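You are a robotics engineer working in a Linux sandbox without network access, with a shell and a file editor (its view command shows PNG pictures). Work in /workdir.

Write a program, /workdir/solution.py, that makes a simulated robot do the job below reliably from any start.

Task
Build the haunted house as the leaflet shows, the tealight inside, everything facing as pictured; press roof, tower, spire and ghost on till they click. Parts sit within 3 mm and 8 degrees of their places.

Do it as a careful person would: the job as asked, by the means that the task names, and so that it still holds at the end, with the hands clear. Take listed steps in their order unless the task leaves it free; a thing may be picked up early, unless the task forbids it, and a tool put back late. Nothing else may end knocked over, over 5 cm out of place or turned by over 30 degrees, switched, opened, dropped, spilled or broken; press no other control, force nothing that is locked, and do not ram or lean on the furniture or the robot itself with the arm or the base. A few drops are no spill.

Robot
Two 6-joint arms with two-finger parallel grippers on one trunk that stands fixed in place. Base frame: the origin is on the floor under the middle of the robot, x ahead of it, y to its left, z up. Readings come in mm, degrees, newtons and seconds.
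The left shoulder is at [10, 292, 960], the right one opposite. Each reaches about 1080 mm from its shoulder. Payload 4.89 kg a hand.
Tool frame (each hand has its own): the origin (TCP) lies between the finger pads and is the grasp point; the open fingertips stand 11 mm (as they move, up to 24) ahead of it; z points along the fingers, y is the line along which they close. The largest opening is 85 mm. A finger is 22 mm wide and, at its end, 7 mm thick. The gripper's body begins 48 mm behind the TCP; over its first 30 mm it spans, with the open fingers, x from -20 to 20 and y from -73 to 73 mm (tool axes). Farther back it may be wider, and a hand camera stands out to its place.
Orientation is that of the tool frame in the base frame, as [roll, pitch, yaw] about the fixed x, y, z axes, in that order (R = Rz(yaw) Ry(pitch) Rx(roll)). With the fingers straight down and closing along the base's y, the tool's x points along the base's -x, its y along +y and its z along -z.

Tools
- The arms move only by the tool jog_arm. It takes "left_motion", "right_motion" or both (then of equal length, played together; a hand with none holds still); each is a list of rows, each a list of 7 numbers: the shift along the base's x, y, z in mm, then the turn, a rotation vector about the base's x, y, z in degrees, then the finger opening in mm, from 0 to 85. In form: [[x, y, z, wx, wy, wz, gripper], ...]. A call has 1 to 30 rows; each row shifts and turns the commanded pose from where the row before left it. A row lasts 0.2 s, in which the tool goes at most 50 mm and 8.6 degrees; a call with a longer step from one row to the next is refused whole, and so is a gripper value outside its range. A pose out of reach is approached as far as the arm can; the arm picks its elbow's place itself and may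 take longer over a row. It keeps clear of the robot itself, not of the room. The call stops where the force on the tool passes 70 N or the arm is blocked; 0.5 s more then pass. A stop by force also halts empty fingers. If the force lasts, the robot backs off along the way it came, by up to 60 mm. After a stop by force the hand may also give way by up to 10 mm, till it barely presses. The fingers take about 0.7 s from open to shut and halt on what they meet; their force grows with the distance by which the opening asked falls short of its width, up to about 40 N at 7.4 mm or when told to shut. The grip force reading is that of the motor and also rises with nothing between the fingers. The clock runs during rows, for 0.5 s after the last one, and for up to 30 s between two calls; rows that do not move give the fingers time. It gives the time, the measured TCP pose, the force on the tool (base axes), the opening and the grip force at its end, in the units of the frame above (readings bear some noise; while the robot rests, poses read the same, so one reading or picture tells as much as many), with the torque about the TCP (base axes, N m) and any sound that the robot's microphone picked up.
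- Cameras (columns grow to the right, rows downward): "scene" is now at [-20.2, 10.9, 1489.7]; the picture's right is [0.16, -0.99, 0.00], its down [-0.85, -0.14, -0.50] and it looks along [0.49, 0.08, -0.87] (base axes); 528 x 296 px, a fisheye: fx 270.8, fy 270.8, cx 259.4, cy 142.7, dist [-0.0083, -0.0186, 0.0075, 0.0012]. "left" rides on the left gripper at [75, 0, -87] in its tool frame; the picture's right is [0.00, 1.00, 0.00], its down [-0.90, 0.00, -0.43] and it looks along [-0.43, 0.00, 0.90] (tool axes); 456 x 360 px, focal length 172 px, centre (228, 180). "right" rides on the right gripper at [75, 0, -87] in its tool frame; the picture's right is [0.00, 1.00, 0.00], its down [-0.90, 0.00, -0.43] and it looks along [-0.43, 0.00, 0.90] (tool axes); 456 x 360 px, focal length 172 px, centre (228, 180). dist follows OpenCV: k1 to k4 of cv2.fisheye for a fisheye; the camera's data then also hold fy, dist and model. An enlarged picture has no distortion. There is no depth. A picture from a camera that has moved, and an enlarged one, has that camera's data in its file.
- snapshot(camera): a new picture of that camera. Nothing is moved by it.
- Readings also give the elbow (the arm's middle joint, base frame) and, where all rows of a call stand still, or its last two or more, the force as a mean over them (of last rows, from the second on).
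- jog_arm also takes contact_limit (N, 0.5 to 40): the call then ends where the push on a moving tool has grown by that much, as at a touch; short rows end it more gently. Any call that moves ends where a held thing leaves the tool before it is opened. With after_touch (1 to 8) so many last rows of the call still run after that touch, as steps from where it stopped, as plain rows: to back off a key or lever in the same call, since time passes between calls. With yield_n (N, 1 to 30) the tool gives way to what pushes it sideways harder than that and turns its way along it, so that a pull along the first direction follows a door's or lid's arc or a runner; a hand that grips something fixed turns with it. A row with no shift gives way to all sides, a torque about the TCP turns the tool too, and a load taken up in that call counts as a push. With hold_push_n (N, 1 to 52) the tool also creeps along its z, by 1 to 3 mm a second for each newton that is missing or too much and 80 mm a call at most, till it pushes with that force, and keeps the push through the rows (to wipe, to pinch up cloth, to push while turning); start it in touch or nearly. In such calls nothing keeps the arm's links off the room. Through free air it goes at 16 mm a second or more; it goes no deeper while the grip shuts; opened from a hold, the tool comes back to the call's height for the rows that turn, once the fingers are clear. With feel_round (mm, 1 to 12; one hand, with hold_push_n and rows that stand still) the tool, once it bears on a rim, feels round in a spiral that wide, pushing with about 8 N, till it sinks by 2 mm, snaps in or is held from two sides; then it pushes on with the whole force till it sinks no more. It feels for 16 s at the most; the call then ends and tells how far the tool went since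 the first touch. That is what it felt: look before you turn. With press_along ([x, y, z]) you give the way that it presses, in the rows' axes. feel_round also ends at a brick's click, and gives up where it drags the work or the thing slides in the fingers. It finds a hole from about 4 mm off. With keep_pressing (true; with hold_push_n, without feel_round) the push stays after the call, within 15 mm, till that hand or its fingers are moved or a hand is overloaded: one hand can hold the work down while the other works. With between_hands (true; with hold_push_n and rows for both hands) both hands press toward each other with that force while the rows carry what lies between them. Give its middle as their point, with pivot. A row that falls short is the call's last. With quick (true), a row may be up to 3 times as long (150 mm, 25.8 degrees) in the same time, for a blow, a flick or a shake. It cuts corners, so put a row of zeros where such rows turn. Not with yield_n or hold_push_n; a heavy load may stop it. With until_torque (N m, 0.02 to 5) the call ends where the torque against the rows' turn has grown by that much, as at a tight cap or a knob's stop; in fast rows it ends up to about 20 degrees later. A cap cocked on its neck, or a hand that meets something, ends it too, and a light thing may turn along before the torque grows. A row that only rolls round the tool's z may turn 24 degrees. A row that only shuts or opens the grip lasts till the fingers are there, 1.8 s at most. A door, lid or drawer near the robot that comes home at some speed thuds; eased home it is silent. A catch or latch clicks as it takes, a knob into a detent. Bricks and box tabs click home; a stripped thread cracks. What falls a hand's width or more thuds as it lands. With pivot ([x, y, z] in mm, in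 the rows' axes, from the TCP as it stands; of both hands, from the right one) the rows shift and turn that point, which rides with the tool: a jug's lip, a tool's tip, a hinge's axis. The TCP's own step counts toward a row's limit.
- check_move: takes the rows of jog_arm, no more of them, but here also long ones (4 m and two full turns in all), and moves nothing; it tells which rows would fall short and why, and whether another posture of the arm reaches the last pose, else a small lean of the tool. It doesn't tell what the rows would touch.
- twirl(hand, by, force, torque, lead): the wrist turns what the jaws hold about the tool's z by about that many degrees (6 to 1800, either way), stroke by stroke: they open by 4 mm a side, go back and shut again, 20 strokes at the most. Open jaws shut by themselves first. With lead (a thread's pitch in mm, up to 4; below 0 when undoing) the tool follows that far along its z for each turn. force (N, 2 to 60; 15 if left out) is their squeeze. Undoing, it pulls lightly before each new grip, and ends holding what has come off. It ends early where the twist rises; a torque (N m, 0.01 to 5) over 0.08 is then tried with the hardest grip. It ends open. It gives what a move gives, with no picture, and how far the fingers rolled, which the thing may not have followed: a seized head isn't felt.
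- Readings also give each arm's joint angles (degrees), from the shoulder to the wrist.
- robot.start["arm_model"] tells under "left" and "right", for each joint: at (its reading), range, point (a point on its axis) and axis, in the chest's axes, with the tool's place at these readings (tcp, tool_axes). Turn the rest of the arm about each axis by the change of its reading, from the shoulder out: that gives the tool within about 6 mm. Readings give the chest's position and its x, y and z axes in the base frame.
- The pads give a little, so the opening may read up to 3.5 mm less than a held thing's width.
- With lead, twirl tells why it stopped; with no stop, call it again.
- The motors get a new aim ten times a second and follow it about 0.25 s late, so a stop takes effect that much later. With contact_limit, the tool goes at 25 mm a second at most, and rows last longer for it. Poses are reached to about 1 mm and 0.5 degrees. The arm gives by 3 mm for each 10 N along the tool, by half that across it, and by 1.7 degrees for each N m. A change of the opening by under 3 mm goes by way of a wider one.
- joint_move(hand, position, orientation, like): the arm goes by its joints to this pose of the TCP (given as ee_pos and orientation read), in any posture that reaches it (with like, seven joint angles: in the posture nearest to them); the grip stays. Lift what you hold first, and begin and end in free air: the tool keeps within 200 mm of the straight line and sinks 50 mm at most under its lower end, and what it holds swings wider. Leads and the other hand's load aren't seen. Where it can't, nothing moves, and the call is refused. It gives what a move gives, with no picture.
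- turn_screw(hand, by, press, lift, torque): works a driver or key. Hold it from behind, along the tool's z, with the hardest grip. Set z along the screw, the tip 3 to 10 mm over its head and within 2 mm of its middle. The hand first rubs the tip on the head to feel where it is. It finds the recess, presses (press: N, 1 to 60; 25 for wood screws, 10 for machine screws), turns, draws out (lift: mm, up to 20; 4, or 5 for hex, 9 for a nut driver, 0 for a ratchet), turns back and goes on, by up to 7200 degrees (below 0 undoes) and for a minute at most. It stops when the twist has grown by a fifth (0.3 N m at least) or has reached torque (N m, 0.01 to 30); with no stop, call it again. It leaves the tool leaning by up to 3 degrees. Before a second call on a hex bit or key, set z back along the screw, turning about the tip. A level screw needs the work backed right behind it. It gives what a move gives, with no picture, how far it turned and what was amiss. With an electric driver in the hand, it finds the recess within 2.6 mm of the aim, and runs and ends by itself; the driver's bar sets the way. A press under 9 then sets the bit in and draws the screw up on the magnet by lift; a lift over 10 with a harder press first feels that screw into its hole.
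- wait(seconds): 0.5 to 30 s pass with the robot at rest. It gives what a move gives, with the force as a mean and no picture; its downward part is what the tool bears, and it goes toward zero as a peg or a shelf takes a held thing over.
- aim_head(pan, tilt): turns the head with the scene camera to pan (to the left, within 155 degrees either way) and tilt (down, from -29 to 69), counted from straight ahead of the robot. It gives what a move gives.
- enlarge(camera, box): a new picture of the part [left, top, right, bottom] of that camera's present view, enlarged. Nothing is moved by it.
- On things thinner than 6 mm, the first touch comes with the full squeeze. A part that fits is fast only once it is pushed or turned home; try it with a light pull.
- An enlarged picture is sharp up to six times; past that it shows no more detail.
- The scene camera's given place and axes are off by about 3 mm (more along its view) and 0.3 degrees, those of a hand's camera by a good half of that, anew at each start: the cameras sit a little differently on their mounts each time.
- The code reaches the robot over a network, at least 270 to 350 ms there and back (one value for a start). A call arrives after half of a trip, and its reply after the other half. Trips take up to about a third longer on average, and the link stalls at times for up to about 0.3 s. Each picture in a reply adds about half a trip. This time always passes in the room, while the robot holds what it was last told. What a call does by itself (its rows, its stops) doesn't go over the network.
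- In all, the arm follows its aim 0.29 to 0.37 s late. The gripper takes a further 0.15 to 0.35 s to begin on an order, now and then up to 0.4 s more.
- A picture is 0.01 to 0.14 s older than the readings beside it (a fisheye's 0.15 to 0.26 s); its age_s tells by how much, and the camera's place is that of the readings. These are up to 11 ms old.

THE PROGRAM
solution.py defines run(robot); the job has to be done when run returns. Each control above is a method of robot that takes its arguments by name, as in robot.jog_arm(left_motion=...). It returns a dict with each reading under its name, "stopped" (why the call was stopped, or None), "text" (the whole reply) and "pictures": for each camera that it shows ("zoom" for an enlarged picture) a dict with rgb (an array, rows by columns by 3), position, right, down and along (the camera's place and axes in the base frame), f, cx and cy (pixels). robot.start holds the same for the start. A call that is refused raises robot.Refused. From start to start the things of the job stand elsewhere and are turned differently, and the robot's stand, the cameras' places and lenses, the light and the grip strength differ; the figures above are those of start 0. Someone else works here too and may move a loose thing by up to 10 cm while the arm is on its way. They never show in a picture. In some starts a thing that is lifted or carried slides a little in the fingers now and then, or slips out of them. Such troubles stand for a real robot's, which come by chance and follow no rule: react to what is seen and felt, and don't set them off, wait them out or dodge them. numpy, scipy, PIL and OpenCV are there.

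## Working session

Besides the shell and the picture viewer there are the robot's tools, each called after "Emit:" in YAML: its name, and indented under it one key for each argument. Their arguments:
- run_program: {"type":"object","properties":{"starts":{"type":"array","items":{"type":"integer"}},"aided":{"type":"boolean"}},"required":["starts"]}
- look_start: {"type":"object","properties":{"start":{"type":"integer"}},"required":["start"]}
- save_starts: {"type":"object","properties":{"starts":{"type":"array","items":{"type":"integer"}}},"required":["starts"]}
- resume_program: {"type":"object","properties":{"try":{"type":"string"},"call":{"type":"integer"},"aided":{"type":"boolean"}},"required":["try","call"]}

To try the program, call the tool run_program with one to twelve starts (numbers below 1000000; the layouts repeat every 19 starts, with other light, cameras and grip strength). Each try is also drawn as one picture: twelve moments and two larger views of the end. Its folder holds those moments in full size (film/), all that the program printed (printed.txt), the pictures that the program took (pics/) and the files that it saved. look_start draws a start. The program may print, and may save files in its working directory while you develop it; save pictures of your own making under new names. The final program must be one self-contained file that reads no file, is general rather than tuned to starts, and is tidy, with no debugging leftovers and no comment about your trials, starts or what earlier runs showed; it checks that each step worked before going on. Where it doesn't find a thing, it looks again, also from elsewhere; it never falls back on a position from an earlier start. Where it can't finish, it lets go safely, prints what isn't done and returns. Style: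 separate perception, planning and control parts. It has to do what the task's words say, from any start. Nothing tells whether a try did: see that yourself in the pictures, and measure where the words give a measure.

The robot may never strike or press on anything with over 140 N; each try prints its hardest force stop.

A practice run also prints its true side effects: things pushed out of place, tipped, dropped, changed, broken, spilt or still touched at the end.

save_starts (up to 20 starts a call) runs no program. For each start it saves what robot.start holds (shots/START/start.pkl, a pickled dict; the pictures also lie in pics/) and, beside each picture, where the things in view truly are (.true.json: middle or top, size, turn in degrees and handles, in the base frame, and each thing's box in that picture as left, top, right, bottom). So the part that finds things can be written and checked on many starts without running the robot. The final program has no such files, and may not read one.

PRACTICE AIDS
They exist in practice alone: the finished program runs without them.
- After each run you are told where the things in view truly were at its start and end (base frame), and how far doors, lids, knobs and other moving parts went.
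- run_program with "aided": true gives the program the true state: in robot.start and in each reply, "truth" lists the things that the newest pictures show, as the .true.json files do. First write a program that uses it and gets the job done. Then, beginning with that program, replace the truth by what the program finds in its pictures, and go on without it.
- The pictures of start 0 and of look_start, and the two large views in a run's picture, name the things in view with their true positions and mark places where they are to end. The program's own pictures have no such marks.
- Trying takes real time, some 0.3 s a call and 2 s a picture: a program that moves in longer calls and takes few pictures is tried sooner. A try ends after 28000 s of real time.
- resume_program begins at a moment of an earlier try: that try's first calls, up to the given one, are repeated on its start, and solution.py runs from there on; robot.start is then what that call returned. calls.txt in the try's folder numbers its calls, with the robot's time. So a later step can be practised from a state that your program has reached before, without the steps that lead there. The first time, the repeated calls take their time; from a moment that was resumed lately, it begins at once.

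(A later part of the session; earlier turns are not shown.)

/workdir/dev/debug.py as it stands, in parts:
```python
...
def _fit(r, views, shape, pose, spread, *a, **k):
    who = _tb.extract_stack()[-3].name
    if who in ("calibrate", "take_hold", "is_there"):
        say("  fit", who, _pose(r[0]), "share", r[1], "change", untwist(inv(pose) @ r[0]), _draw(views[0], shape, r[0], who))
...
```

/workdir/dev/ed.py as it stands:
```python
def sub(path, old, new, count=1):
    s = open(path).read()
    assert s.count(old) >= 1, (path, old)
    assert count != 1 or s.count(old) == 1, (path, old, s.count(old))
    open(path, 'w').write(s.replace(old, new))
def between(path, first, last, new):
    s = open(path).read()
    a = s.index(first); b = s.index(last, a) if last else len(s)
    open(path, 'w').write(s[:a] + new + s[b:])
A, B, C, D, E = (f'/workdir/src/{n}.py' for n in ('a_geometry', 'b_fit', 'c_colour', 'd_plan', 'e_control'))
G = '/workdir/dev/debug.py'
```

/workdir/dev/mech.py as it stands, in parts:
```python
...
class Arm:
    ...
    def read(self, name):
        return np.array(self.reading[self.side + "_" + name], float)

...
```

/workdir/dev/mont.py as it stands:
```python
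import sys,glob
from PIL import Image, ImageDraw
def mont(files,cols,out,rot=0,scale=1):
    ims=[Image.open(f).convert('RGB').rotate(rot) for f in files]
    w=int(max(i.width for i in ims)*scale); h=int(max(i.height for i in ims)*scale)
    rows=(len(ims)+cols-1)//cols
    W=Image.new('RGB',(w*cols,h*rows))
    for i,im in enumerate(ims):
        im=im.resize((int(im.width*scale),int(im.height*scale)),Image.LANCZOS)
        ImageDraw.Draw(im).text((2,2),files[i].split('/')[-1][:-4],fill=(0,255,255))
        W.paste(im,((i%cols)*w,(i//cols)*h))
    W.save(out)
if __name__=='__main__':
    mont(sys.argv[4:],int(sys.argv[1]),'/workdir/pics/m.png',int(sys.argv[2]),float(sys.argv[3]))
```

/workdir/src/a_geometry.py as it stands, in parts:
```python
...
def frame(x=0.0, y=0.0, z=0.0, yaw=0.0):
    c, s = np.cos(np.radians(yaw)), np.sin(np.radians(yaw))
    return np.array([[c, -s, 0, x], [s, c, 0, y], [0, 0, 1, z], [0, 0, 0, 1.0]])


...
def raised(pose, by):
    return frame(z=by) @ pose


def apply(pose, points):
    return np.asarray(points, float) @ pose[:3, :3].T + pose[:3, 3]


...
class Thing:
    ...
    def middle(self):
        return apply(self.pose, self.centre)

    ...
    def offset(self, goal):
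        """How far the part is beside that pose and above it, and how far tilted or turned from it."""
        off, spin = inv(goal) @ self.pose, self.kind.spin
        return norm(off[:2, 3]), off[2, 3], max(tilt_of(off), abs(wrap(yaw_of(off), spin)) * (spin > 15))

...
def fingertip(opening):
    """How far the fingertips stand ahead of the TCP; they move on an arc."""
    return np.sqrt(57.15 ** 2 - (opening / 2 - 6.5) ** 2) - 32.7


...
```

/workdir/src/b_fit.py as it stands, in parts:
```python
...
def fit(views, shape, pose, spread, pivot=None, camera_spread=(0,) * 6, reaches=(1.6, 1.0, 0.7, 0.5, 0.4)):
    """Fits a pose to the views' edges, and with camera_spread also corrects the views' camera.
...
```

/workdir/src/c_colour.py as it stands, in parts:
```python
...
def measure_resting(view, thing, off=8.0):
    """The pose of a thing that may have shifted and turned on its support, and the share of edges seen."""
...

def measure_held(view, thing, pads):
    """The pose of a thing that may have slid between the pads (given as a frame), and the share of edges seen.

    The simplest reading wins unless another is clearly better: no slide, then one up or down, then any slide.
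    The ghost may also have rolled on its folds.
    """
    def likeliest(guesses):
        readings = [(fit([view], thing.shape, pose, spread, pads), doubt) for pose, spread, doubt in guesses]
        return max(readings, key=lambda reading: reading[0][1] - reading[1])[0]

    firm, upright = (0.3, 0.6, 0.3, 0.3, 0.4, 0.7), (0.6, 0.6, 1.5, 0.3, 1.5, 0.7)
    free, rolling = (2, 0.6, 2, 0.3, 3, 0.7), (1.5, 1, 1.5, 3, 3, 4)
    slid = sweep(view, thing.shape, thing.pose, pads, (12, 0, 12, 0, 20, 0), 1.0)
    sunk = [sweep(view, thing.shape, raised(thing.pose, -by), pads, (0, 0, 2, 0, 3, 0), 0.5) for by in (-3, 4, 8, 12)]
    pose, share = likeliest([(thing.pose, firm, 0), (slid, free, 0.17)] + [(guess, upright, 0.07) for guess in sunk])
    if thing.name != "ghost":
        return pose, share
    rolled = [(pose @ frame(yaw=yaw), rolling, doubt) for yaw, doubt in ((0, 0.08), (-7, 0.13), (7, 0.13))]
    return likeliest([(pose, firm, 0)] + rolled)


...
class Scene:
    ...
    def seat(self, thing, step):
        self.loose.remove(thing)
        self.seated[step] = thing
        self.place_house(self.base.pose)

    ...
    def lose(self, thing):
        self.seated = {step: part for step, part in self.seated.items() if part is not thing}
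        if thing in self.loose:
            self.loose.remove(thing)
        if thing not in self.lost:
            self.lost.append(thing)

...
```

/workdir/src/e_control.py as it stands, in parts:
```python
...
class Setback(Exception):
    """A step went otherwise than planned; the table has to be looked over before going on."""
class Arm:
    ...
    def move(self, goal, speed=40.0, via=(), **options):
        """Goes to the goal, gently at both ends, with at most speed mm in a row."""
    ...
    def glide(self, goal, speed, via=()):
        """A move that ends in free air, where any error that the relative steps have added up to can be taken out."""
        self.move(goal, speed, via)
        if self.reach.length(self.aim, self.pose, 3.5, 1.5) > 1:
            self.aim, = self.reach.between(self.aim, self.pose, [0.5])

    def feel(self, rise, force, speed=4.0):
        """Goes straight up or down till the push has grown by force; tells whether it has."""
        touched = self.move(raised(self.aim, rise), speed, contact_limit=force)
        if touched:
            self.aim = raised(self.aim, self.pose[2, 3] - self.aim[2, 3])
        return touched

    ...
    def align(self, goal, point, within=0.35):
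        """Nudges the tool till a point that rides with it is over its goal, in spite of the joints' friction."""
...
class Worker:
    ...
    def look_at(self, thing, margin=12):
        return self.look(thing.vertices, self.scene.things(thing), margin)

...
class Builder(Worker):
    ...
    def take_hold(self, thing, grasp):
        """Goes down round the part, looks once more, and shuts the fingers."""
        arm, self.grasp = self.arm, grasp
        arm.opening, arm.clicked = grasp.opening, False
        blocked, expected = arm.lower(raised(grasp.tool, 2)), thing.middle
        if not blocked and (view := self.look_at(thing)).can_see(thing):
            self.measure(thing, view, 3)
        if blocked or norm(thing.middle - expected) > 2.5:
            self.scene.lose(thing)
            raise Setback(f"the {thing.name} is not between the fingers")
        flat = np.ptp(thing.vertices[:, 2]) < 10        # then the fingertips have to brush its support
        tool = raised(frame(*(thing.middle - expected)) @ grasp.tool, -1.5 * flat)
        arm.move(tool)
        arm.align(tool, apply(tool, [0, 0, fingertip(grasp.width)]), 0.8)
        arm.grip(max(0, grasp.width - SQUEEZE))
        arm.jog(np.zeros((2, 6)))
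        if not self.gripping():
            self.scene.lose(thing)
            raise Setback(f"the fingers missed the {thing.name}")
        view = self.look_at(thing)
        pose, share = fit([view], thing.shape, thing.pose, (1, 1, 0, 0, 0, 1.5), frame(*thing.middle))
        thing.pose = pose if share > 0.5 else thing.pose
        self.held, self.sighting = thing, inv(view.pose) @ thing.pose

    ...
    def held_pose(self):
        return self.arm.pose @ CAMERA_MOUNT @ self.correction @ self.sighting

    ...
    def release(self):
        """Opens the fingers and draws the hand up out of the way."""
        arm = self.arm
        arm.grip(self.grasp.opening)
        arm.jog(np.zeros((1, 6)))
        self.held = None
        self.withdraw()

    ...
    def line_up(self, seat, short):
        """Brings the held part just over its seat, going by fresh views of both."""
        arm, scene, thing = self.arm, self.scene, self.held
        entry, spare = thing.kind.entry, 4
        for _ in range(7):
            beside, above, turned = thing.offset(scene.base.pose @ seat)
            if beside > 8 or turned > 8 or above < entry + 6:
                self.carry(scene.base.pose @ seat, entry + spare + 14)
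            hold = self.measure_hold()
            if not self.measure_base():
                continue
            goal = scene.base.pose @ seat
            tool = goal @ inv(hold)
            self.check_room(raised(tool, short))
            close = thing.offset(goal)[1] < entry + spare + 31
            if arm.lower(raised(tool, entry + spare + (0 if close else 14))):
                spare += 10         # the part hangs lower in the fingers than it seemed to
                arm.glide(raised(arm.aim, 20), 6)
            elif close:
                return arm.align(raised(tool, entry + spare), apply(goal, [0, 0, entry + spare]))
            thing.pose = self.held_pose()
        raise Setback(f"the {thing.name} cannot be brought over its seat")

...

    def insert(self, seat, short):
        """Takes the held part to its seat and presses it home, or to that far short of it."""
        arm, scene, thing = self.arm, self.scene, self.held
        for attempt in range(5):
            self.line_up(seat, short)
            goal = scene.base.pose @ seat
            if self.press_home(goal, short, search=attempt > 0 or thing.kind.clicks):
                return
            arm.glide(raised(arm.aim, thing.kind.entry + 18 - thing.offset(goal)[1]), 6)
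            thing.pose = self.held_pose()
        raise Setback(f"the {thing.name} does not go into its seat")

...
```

```bash
cd /workdir && for s in 0 2; do awk '/===== door wall/{n++} n==1' runs/036_start$s/log.txt | cut -c1-215 | head -32; echo; done; python3 dev/mont.py 4 180 0.85 runs/036_start0/ov07[2357]*.jpg $(awk '/===== door wall/{n++} n==1' runs/036_start2/log.txt | grep -E "held|take_hold|rest base" | grep -o "ov[0-9]*" | head -4 | while read o; do ls runs/036_start2/$o*.jpg; done)
```

```text
===== door wall 642.5
  plan seat door wall 0.1s ('tool', array([687., -86., 817.,   0.,   0.,  90.]), 5, 22, 'to', array([ 809., -237.,  824.,    0.,    0.,   -1.]), 'tilt', 0, 'z', 750)
  rest door wall [683.6 -88.3 743.0 yaw -89.6 tilt 0.0] share 0.63 moved [-3.19, -2.65, -0.0] 0.69 ov070 [([687.0, -88.0, 778.0], -90.0, 4)]
  plan seat door wall 0.1s ('tool', array([684., -88., 817.,   0.,  -0.,  90.]), 5, 22, 'to', array([ 809., -237.,  824.,    0.,    0.,   -1.]), 'tilt', 0, 'z', 750)
    jog 655.5 {'contact_limit': 5} [684.9 -88.5 821.0 yaw 90.3 tilt 0.4] [-0.4, 0.2, -0.9] 22.0  []
  rest door wall [683.3 -88.4 743.0 yaw -90.0 tilt 0.0] share 0.63 moved [-0.28, -0.08, 0.0] -0.42 ov071 [([687.0, -88.0, 778.0], -90.0, 4)]
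    aligned [-0.35, -0.59, 0.19] [-0.2, -0.4, 0.12]
  fit take_hold [683.2 -88.4 743.0 yaw -91.7 tilt 0.0] share 0.27 change [0.02, -0.11, 0.0, 0.0, 0.0, -1.69] ov072
  gripped door wall 5.4 37.2
  route 0.0s [[682.0, -89.0, 901.0], [809.0, -240.0, 913.0]]
  held door wall share 0.31 slid [-0.05, -0.29, -0.04, -0.0, -0.12, -0.08] ov073 [807.8, -236.73, 875.71] [([808.0, -239.0, 876.0], 179.0, 1)]
  rest base [833.4 -214.7 740.0 yaw -1.5 tilt 0.0] share 0.9 moved [0.17, -0.1, 0.0] -0.07 ov074 [([834.0, -215.0, 780.0], -1.0, 0)]
    jog 679.7 {'contact_limit': 5} [809.8 -239.4 900.6 yaw -2.0 tilt 0.6] [0.0, 0.3, 0.2] 4.8  []
    aligned [0.09, -0.66, -0.13] [0.0, 0.03, 0.02]
    jog 690.5 {'contact_limit': 5} [810.9 -239.3 893.9 yaw -1.5 tilt 0.6] [-0.4, -0.8, 0.4] 4.8 TOUCH []
  held door wall share 0.51 slid [11.7, -0.02, 9.93, 0.03, -8.76, -0.04] ov075 [801.66, -236.94, 863.44] [([810.0, -239.0, 874.0], 179.0, 1)]
  rest base [833.2 -214.6 740.0 yaw -1.6 tilt 0.0] share 0.9 moved [-0.2, 0.17, 0.0] -0.04 ov076 [([834.0, -215.0, 780.0], -1.0, 0)]
    jog 698.2 {'contact_limit': 5} [827.4 -239.2 906.4 yaw -2.0 tilt 8.7] [-0.7, 0.7, -0.9] 4.8  []
    aligned [0.29, 0.11, 0.09] [-0.28, -0.22, -0.11]
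    jog 703.8 {'contact_limit': 5} [824.3 -239.5 897.1 yaw -1.5 tilt 8.8] [0.4, 0.3, 1.6] 4.8 TOUCH []
    jog 714.8 {'hold_push_n': 10, 'feel_round': 4, 'press_along': [0, 0, -1]} [819.2 -237.3 882.9 yaw -1.6 tilt 8.9] [-0.5, 0.0, 1.0] 4.8 TOUCH ['the right tool went since the first touch: [-5.1, 2.4, -14.0]', 'stop
  held door wall share 0.28 slid [-0.09, -0.16, -0.02, 0.05, 0.01, -0.2] ov077 [802.4, -235.18, 872.55] [([813.0, -238.0, 881.0], 178.0, 9)]
  rest base [832.1 -215.5 740.0 yaw 0.1 tilt 0.0] share 0.38 moved [-1.16, -0.89, 0.0] 1.72 ov078 [([832.0, -219.0, 814.0], -1.0, 5)]
  standing base -0.0 [839.2 -214.2 740.0 yaw 0.9 tilt 0.0] 0.3s
  rest base [832.9 -214.3 740.0 yaw 1.2 tilt 0.0] share 0.33 moved [-0.37, 0.28, -0.0] 2.74 ov079 [([832.0, -219.0, 814.0], -1.0, 5)]
  standing base 0.01 [838.7 -213.1 740.0 yaw -0.6 tilt 0.0] 0.3s
!!! SETBACK 718.0 the base is not where it was
  held door wall share 0.36 slid [-1.3, 0.39, 10.12, 0.03, -1.12, -0.31] ov080 [802.67, -234.99, 862.08] [([813.0, -238.0, 881.0], 178.0, 9)]
  plan mat door wall 0.0s ('tool', array([ 819., -237.,  920.,   -0.,    9.,   -2.]), 5, 22, 'to', array([ 844., -397.,  832.,   -0.,   10.,   -2.]), 'tilt', 0, 'z', 740)
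  route 0.0s [[819.0, -237.0, 932.0], [844.0, -397.0, 932.0]]
  route 0.0s [[819.0, -237.0, 933.0], [844.0, -397.0, 933.0]]
  held door wall share 0.36 slid [0.14, -0.13, 0.04, -0.0, 0.01, -0.08] ov081 [826.32, -395.24, 874.67] [([837.0, -398.0, 894.0], 179.0, 10)]

===== door wall 603.2
  plan seat door wall 0.1s ('tool', array([ 741., -137.,  818.,    0.,    0.,   91.]), 5, 22, 'to', array([ 744., -305.,  825.,   -0.,    0.,   -4.]), 'tilt', 0, 'z', 750)
  rest door wall [734.6 -137.5 743.2 yaw -89.5 tilt 0.0] share 0.64 moved [-6.56, -0.66, -0.0] -0.29 ov065 [([737.0, -138.0, 778.0], -90.0, 4)]
  plan seat door wall 0.1s ('tool', array([ 735., -138.,  818.,   -0.,    0.,   90.]), 5, 22, 'to', array([ 744., -305.,  825.,   -0.,    0.,   -4.]), 'tilt', 0, 'z', 750)
    jog 618.2 {'contact_limit': 5} [733.6 -136.0 819.6 yaw 90.2 tilt 0.0] [-0.2, -0.5, 0.7] 21.6  []
  rest door wall [734.3 -138.0 743.2 yaw -89.5 tilt 0.0] share 0.67 moved [-0.36, -0.5, -0.0] 0.01 ov066 [([737.0, -138.0, 778.0], -90.0, 4)]
    aligned [0.06, -0.62, -0.09] [-0.0, 0.0, 0.28]
  fit take_hold [734.7 -137.5 743.2 yaw -90.5 tilt 0.0] share 0.27 change [-0.48, 0.43, 0.0, 0.0, 0.0, -0.97] ov067
  gripped door wall 5.2 28.3
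  route 0.0s [[735.0, -139.0, 903.0], [744.0, -307.0, 914.0]]
  held door wall share 0.62 slid [11.93, -0.34, 12.36, 0.05, -12.41, -0.04] ov068 [735.38, -303.79, 861.6] [([743.0, -307.0, 874.0], 175.0, 1)]
  rest base [769.6 -283.6 740.2 yaw -4.5 tilt 0.0] share 0.88 moved [0.18, -0.04, 0.0] -0.07 ov069 [([770.0, -284.0, 780.0], -5.0, 0)]
    jog 638.8 {'contact_limit': 5} [762.1 -307.9 908.6 yaw -5.0 tilt 12.7] [1.0, -0.4, 0.0] 4.9  []
    aligned [-0.11, 0.0, -0.39] [0.08, -0.28, 0.14]
    jog 643.0 {'contact_limit': 5} [762.4 -307.9 898.5 yaw -5.0 tilt 12.7] [-0.6, 0.0, 1.8] 4.9 TOUCH []
  held door wall share 0.66 slid [-2.77, -0.01, 13.73, 0.07, -0.76, -0.42] ov070 [742.6, -304.45, 859.63] [([752.0, -307.0, 884.0], 175.0, 13)]
  rest base [769.6 -283.7 740.2 yaw -4.5 tilt 0.0] share 0.87 moved [0.01, -0.14, -0.0] -0.01 ov071 [([770.0, -284.0, 780.0], -5.0, 0)]
    jog 650.0 {'contact_limit': 5} [762.4 -308.0 922.7 yaw -5.5 tilt 13.2] [-0.6, -0.4, -0.3] 4.9  []
    aligned [0.7, -0.21, 0.13] [-0.09, 0.07, -0.33]
    jog 661.8 {'contact_limit': 5} [762.8 -307.8 898.9 yaw -5.0 tilt 13.1] [0.2, 0.6, 0.7] 4.9 TOUCH []
    jog 664.3 {'contact_limit': 8} [763.3 -308.2 898.9 yaw -4.9 tilt 12.9] [0.6, 0.6, 1.3] 4.9 TOUCH []
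  release clicked False [([754.0, -308.0, 860.0], 175.0, 13)]
  rest base [769.4 -283.5 740.2 yaw -4.5 tilt 0.0] share 0.86 moved [-0.13, 0.25, 0.0] 0.0 ov072 [([770.0, -284.0, 780.0], -5.0, 0)]
  fit is_there [746.9 -271.1 749.8 yaw -4.5 tilt 0.1] share 0.77 change [0.61, 0.55, -0.36, 0.05, -0.02, -0.0] ov073
  fit is_there [779.8 -274.5 750.3 yaw 85.6 tilt 0.2] share 0.85 change [-0.23, -0.58, 0.12, -0.11, -0.13, 0.16] ov074
  fit is_there [748.9 -238.2 749.8 yaw 175.5 tilt 0.3] share 0.98 change [0.04, -0.57, -0.36, -0.18, -0.25, 0.0] ov075
  fit is_there [713.3 -269.0 750.3 yaw -94.8 tilt 0.2] share 0.76 change [0.02, -0.08, 0.06, -0.2, 0.04, -0.22] ov076
  fit is_there [743.9 -304.5 750.2 yaw -4.5 tilt 0.0] share 0.42 change [0.18, 0.07, 0.03, -0.02, 0.04, 0.09] ov077
  fit is_there [743.8 -304.3 750.3 yaw -4.8 tilt 0.2] share 0.46 change [0.08, 0.18, 0.1, -0.04, -0.21, -0.29] ov078
  fit is_there [744.1 -304.6 750.3 yaw -4.7 tilt 0.2] share 0.19 change [0.44, -0.06, 0.08, 0.19, 0.07, -0.18] ov079
!!! SETBACK 681.3 the door wall is not in its seat
== review 681.3 ['door wall']
```

View /workdir/pics/m.png

```text
read_image /workdir/pics/m.png failed: ret.returncode=1, ret.stderr=b'convert: the picture is 1548x7956 pixels; each side may be at most 4096\n'
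```

```bash
cd /workdir && python3 dev/mont.py 4 180 0.85 runs/036_start0/ov07[1235]*.jpg runs/036_start2/ov06[678]*.jpg runs/036_start2/ov070*.jpg
```

```text
(no output)
```

View /workdir/pics/m.png

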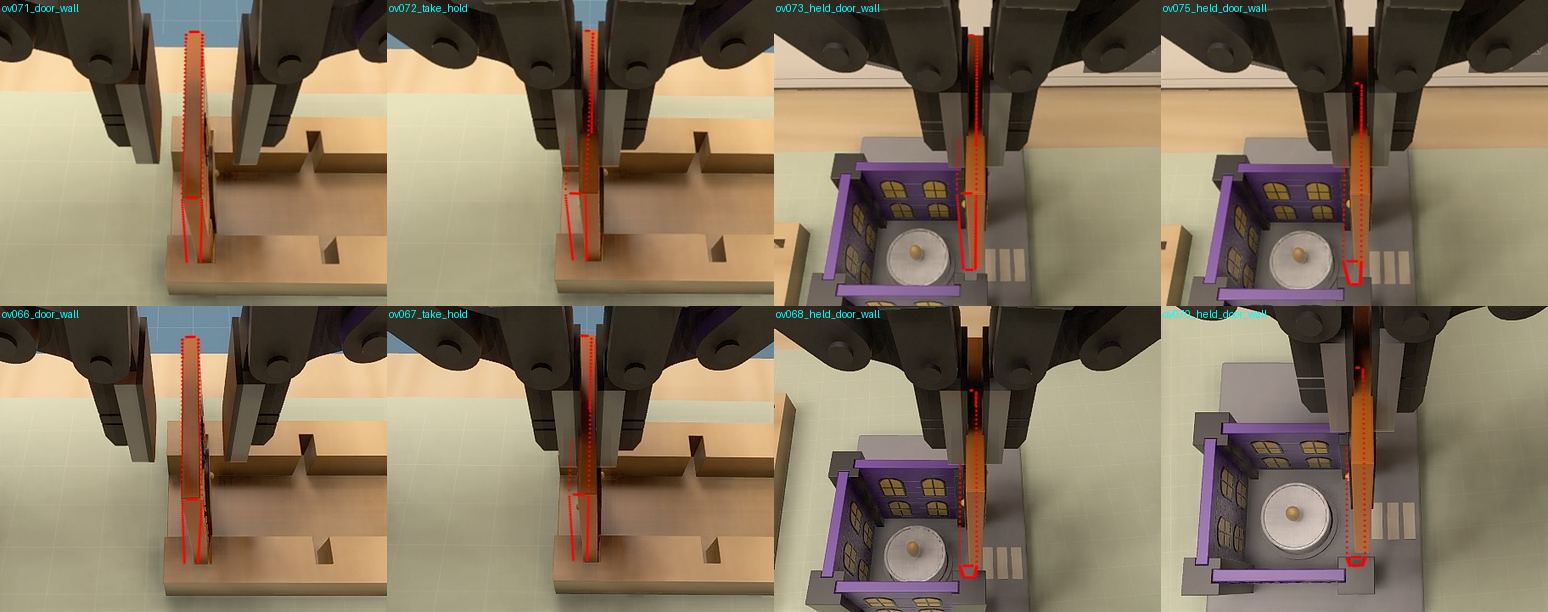

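```bash
cd /workdir && python3 - <<'EOF'
exec(open('/workdir/dev/ed.py').read())
sub(E, '''        view = self.look_at(thing)
        pose, share = fit([view], thing.shape, thing.pose, (1, 1, 0, 0, 0, 1.5), frame(*thing.middle))
        thing.pose = pose if share > 0.5 else thing.pose
''', '''        view = self.look_at(thing)
        off_centre = apply(inv(arm.pose), tips)[1] * arm.pose[:3, 1]
        thing.pose = measure_gripped(view, thing, frame(*-off_centre) @ thing.pose)
''')
sub(E, '''        arm.move(tool)
        arm.align(tool, apply(tool, [0, 0, fingertip(grasp.width)]), 0.8)
''', '''        tips = apply(tool, [0, 0, fingertip(grasp.width)])
        arm.move(tool)
        arm.align(tool, tips, 0.8)
''')
sub(C, '''def measure_held(''', '''def measure_gripped(view, thing, centred):
    """The pose of a thing that the shutting fingers have left where it stood, or have drawn to their middle."""
    readings = [fit([view], thing.shape, pose, (1, 1, 0, 0, 0, 1.5), frame(*thing.middle))
                for pose in (centred, thing.pose)]
    return max([(centred, 0.5)] + readings, key=lambda reading: reading[1])[0]


def measure_held(''')
sub(E, '''            arm.glide(raised(arm.aim, thing.kind.entry + 18 - thing.offset(goal)[1]), 6)
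            thing.pose = self.held_pose()
        raise''', '''            self.draw_back(thing.kind.entry + 18 - thing.offset(goal)[1])
        raise''')
sub(E, '''        arm, scene, thing = self.arm, self.scene, self.held
        for attempt in range(5):''', '''        scene, thing = self.scene, self.held
        for attempt in range(5):''')
sub(E, '''    def insert(self, seat, short):''', '''    def draw_back(self, rise):
        """Lifts the held part off its seat. If it jams there and the house comes along, both are set down again."""
        arm, base, thing = self.arm, self.scene.base, self.held
        arm.glide(raised(arm.aim, rise), 6)
        thing.pose = self.held_pose()
        if measure_resting(self.look_at(base, 8), base)[1] < 0.45 and arm.feel(-rise - 3, 4):
            self.release()
            self.scene.lose(thing)
            raise Setback(f"the {thing.name} jams in its seat")

    def insert(self, seat, short):''')
sub(G, '("calibrate", "take_hold", "is_there")', '("calibrate", "measure_gripped", "is_there")')
EOF
grep -h "  held" runs/03[035]_*/log.txt | awk '{for(i=1;i<=NF;i++) if($i=="share") print $2, $(i+1)}' | sort -k1,1 -k2,2n | awk '{a[$1]=a[$1]" "$2} END{for(k in a) print k, substr(a[k],1,90)}'; grep -h "fit take_hold" runs/03[035]_*/log.txt | awk '{for(i=1;i<=NF;i++) if($i=="share") print $(i+1)}' | sort -n | head -20 | tr '\n' ' '
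```

```text
window  0.82 0.82 0.84 0.85 0.86 0.86 0.87 0.87 0.88 0.89 0.89 0.89 0.9 0.91 0.91 0.91 0.91 0.91 
ghost  0.64 0.66 0.78 0.79 0.84 0.87 0.88 0.89 0.89 0.9 0.9 0.9 0.9 0.9 0.9 0.91 0.91 0.91 0.91 
tealight  0.61 0.67 0.68 0.69 0.69 0.7 0.7 0.72 0.72 0.72 0.72 0.73 0.73 0.73 0.74 0.74 0.74 0.74 0
tower  0.78 0.82 0.88 0.88 0.89 0.89 0.89 0.92 0.92 0.93 0.94 0.95 0.96 0.96 0.96 0.96 0.97 0.97
roof  0.85 0.89 0.89 0.89 0.9 0.91 0.91 0.91 0.92 0.93 0.93 0.93 0.94 0.94 0.94 0.95 0.95 0.96 
spire  0.75 0.75 0.79 0.79 0.79 0.79 0.79 0.79 0.79 0.79 0.8 0.8 0.8 0.8 0.8 0.81 0.81 0.81 0.82
door  0.85 0.88 0.89 0.9 0.93 0.93 0.97 0.98 0.98 0.98 0.98 0.98 0.99 0.99 0.99 0.99 0.99 0.99 
0.61 0.63 0.64 0.64 0.67 0.69 0.7 0.71 0.72 0.72 0.72 0.72 0.73 0.74 0.74 0.74 0.74 0.74 0.75 0.75 
```

```bash
cd /workdir && grep "  held" runs/02[7-9]_*/log.txt runs/03*_*/log.txt | awk '{for(i=1;i<=NF;i++) if($i=="share" && $(i+1)<0.6) print substr($1,6,11), $3, $(i+1)}' | tr '\n' ';'; echo; grep -c "" /dev/null; grep "  held" runs/02[7-9]_*/log.txt runs/03[035]_*/log.txt | python3 -c "
import sys,re
n=0
for l in sys.stdin:
    n+=1; m=re.search(r'runs/(\S+)/log.txt:  held (.*) share (\S+) slid (\[.*?\])',l); v=eval(m.group(4))
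    if max(map(abs,v))>2: print(m.group(1),m.group(2),m.group(3),[round(x,1) for x in v])
print(n)"
```

```text
028_start51 ghost 0.49;036_start0/ door 0.31;036_start0/ door 0.51;036_start0/ door 0.28;036_start0/ door 0.36;036_start0/ door 0.36;036_start6/ tealight 0.59;
0
027_start38 window wall 0.91 [-0.2, -0.1, 7.3, -0.0, -0.3, 0.1]
027_start38 window wall 1.0 [-0.3, -0.1, 3.0, -0.1, -0.1, 0.0]
027_start38 window wall 0.96 [-0.2, 0.1, 6.7, 0.1, 0.1, -0.0]
027_start38 tower 0.83 [0.2, 0.1, 3.5, 0.0, -0.4, 0.1]
027_start39 tealight 0.68 [-0.0, 0.0, 2.3, -0.0, -0.1, -0.0]
027_start39 window wall 0.74 [-0.1, 0.0, 4.7, -0.1, 0.3, 0.0]
027_start39 roof 0.93 [0.0, -0.0, 4.1, -0.0, 0.3, -0.4]
027_start40 window wall 0.98 [-0.4, 0.0, 8.9, -0.1, -1.9, 0.0]
027_start40 roof 0.92 [2.1, 0.0, 5.5, -0.1, -1.2, 0.1]
027_start45 door wall 1.0 [-0.1, 0.0, 5.7, -0.1, -0.1, 0.0]
028_start50 window wall 0.98 [-0.1, 0.1, 3.0, -0.1, -0.3, 0.1]
028_start51 window wall 0.84 [-0.2, 0.1, 5.5, -0.1, -0.6, 0.1]
028_start51 roof 0.97 [0.8, -0.1, 7.0, 0.0, -2.1, -0.0]
028_start51 ghost 0.49 [0.2, -0.3, 4.7, -0.1, 1.0, -0.0]
028_start52 window wall 0.94 [-0.3, -0.1, 6.0, 0.0, -0.6, 0.2]
028_start53 tealight 0.77 [0.1, 0.0, 2.7, 0.0, -0.3, -0.0]
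028_start53 window wall 1.0 [-7.5, 0.2, 1.5, 0.0, -0.3, 0.0]
028_start54 window wall 1.0 [-0.5, -0.4, 5.9, 0.2, -0.3, -0.1]
029_start50 window wall 1.0 [-0.3, 0.1, 4.1, 0.0, -0.1, -0.1]
029_start50 roof 0.96 [-0.2, -0.1, 5.6, -0.0, 0.6, -0.1]
029_start50 tower 0.98 [1.1, -0.1, 3.0, -0.0, -1.9, 0.1]
029_start53 tealight 0.76 [0.2, -0.0, 3.0, 0.0, 0.2, -0.0]
029_start53 roof 0.72 [2.0, -0.0, 3.9, -0.1, -0.8, -0.1]
029_start57 door wall 1.0 [-0.2, 0.0, 5.4, -0.1, -0.3, 0.1]
029_start59 tealight 0.77 [0.0, -0.0, -1.5, -0.0, -2.4, 0.0]
029_start59 window wall 1.0 [-0.4, -0.1, 3.1, 0.0, -0.6, -0.0]
029_start59 door wall 1.0 [-0.0, 0.1, 6.1, 0.0, -0.6, 0.0]
030_start63 window wall 0.89 [1.1, -0.1, 6.4, 0.0, -1.2, 0.1]
030_start63 door wall 0.93 [-0.1, -0.1, 6.0, -0.0, 3.3, 0.1]
030_start65 window wall 1.0 [-0.3, -0.1, 6.2, -0.1, -0.6, 0.0]
030_start66 door wall 0.98 [-0.5, -0.0, 6.3, 0.1, -0.3, -0.1]
030_start66 ghost 0.95 [0.1, 0.1, 3.7, 0.1, 0.7, -0.2]
030_start70 window wall 0.84 [-1.4, -0.4, 9.3, 0.1, -2.6, 0.2]
030_start70 window wall 0.89 [-0.4, -0.0, 6.4, -0.1, -0.5, 0.1]
030_start70 tower 0.99 [0.6, -0.1, 3.6, -0.0, -0.3, -0.1]
030_start70 ghost 0.93 [0.1, 0.2, 1.4, -1.4, -0.4, -2.1]
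030_start71 tealight 0.79 [-0.6, -0.1, 1.7, -0.1, -2.4, -0.0]
030_start71 window wall 0.94 [-0.4, 0.2, 4.5, 0.2, -0.1, -0.2]
030_start72 tower 0.88 [1.3, -0.0, 2.8, -0.0, -0.4, 0.0]
030_start72 spire 0.75 [0.1, -0.1, -2.0, 0.0, -0.7, 0.0]
033_start73 window wall 1.0 [-0.2, 0.0, 7.3, -0.1, 0.1, 0.1]
033_start73 roof 0.93 [-0.0, 0.0, 3.8, -0.1, 0.1, -0.3]
033_start73 ghost 0.78 [0.2, -0.1, 0.3, 0.1, 2.2, -0.1]
033_start74 door wall 0.9 [0.3, 0.3, -0.5, -0.1, 2.5, 0.1]
033_start74 roof 0.92 [1.8, 0.1, 11.7, 0.0, 0.4, -0.1]
033_start78 window wall 0.98 [0.5, 0.0, 5.6, 0.1, -1.0, -0.0]
033_start78 door wall 0.93 [-0.1, 0.4, 5.8, -0.0, -0.5, -0.6]
033_start78 ghost 0.64 [-2.2, 0.1, 6.9, -0.0, -4.2, -0.1]
033_start81 window wall 0.99 [-0.5, -0.1, 6.8, 0.1, -0.2, -0.1]
035_start95 window wall 0.97 [0.5, 0.1, -2.2, -0.2, -0.9, -0.1]
035_start95 door wall 0.99 [-0.5, 0.0, 6.0, -0.2, -0.5, 0.2]
035_start95 spire 0.81 [-1.0, -0.0, -12.4, 0.0, -6.9, 0.0]
609
```

```bash
cd /workdir && awk '/===== spire/{n=1} /===== ghost/{n=0} n==1' runs/035_start95/log.txt | cut -c1-200; python3 dev/mont.py 4 180 0.85 $(ls runs/035_start95/ov*held_spire.jpg)
```

```text
===== spire 559.5
  plan seat spire 0.3s ('tool', array([ 611., -396.,  764.,    0.,    0.,    0.]), 47.5, 64.5, 'to', array([ 812., -206.,  925.,   -0.,    0.,   -1.]), 'tilt', 0, 'z', 901)
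    resync 564.5 [2.04, -0.82, 0.45] [-0.0, -0.05, -0.15]
  rest spire [610.6 -397.7 740.4 yaw -0.0 tilt 0.0] share 0.87 moved [-0.04, -2.06, 0.0] -0.0 ov072 []
  plan seat spire 0.3s ('tool', array([ 611., -398.,  764.,    0.,   -0.,   -0.]), 47.5, 64.5, 'to', array([ 812., -206.,  925.,   -0.,    0.,   -1.]), 'tilt', 0, 'z', 901)
    jog 575.7 {'contact_limit': 5} [611.2 -397.5 765.9 yaw 0.2 tilt 0.1] [-0.1, 0.3, 0.0] 64.4  []
  rest spire [610.8 -397.7 740.4 yaw -0.0 tilt 0.0] share 0.86 moved [0.25, 0.03, 0.0] -0.0 ov073 []
    aligned [-0.41, -0.19, -0.35] [-0.0, 0.1, -0.2]
  fit take_hold [610.6 -397.3 740.4 yaw -0.0 tilt 0.0] share 0.83 change [-0.22, 0.39, -0.0, -0.0, 0.0, -0.0] ov074
  gripped spire 47.1 44.2
  route 0.1s [[610.0, -398.0, 890.0], [812.0, -206.0, 950.0]]
  held spire share 0.81 slid [-1.01, -0.02, -12.41, 0.02, -6.91, 0.01] ov075 [812.21, -204.91, 970.61] []
  rest base [835.9 -216.6 740.4 yaw -1.2 tilt 0.0] share 0.95 moved [0.04, -0.23, -0.0] -0.0 ov076 []
    jog 598.7 {'contact_limit': 5} [813.2 -206.7 923.8 yaw -0.8 tilt 6.9] [0.2, -0.4, -0.6] 46.5  []
    aligned [0.86, -0.01, 0.07] [0.29, -0.14, 0.4]
    jog 609.9 {'contact_limit': 5} [812.5 -206.1 912.7 yaw -1.3 tilt 7.0] [0.4, -1.3, 0.9] 46.5 TOUCH ['heard: snap']
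  release clicked True []
  rest base [835.8 -216.8 740.4 yaw -1.2 tilt 0.0] share 0.99 moved [-0.04, -0.23, 0.0] -0.03 ov077 []
  fit is_there [812.4 -206.3 901.8 yaw -1.2 tilt 0.0] share 0.89 change [0.38, 0.06, 0.41, -0.01, 0.0, -0.0] ov078
```

View /workdir/pics/m.png

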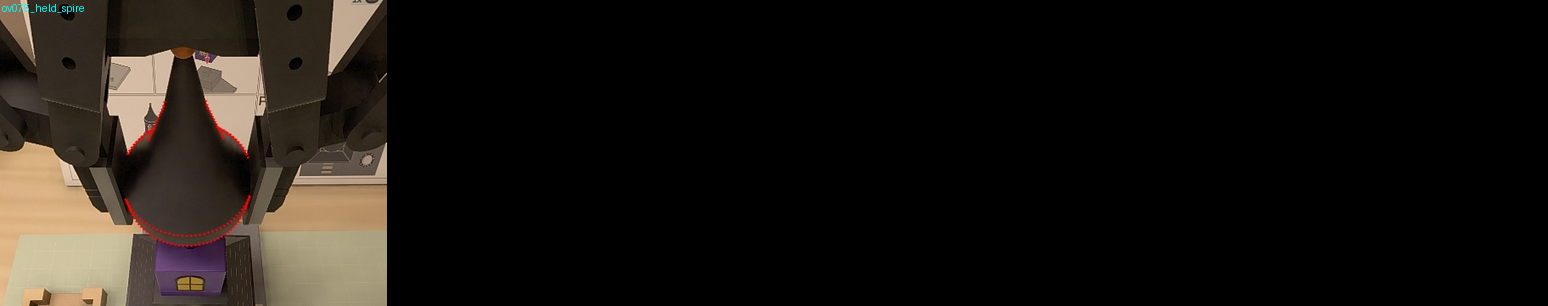

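```bash
cd /workdir && ls && ls dev runs | head -100 && cat dev/build.sh && wc -l src/*.py
```

```text
__pycache__
dev
old
pics
runs
shots
solution.py
src
start0
dev:
build.sh
cases.py
col.py
col2.py
debug.py
ed.py
ex0.pkl
ex1.pkl
head.py
held.pkl
lab.py
lg.py
m1.py
m2.py
m3.py
m4.py
m5.py
mech.py
mont.py
probe.py
r1.py
rel.py
sab.py
sab2.py
sab3.py
sb.sh
span.sh
t1.py
t10.py
t11.py
t12.py
t13.py
t13b.py
t14.py
t15.py
t16.py
t17.py
t18.py
t19.py
t2.py
t20.py
t21.py
t22.py
t23.py
t24.py
t25.py
t26.py
t27.py
t28.py
t29.py
t3.py
t30.py
t31.py
t32.py
t33.py
t4.py
t5.py
t6.py
t7.py
t8.py
t9.py
util.py
vis.py
x1.py

runs:
002_start1
003_start1
004_start1
005_start1
006_start1
007_start1
008_start1
009_start1
009_start12
009_start15
009_start16
009_start18
009_start2
009_start3
009_start6
010_start0
012_start18
013_start0
014_start0
015_start0
016_start1
016_start2
016_start3
016_start4
016_start5
016_start6
017_start2
017_start4
017_start5
017_start6
017_start7
017_start8
018_start5
#!/bin/bash
cd /workdir; cat src/a_geometry.py src/b_fit.py src/c_colour.py src/d_plan.py src/e_control.py > solution.py
[ "$1" = final ] || cat dev/debug.py >> solution.py
for f in "${@:2}"; do cat $f >> solution.py; done
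python3 -m py_compile solution.py
  444 src/a_geometry.py
  160 src/b_fit.py
  468 src/c_colour.py
  297 src/d_plan.py
  586 src/e_control.py
 1955 total
```

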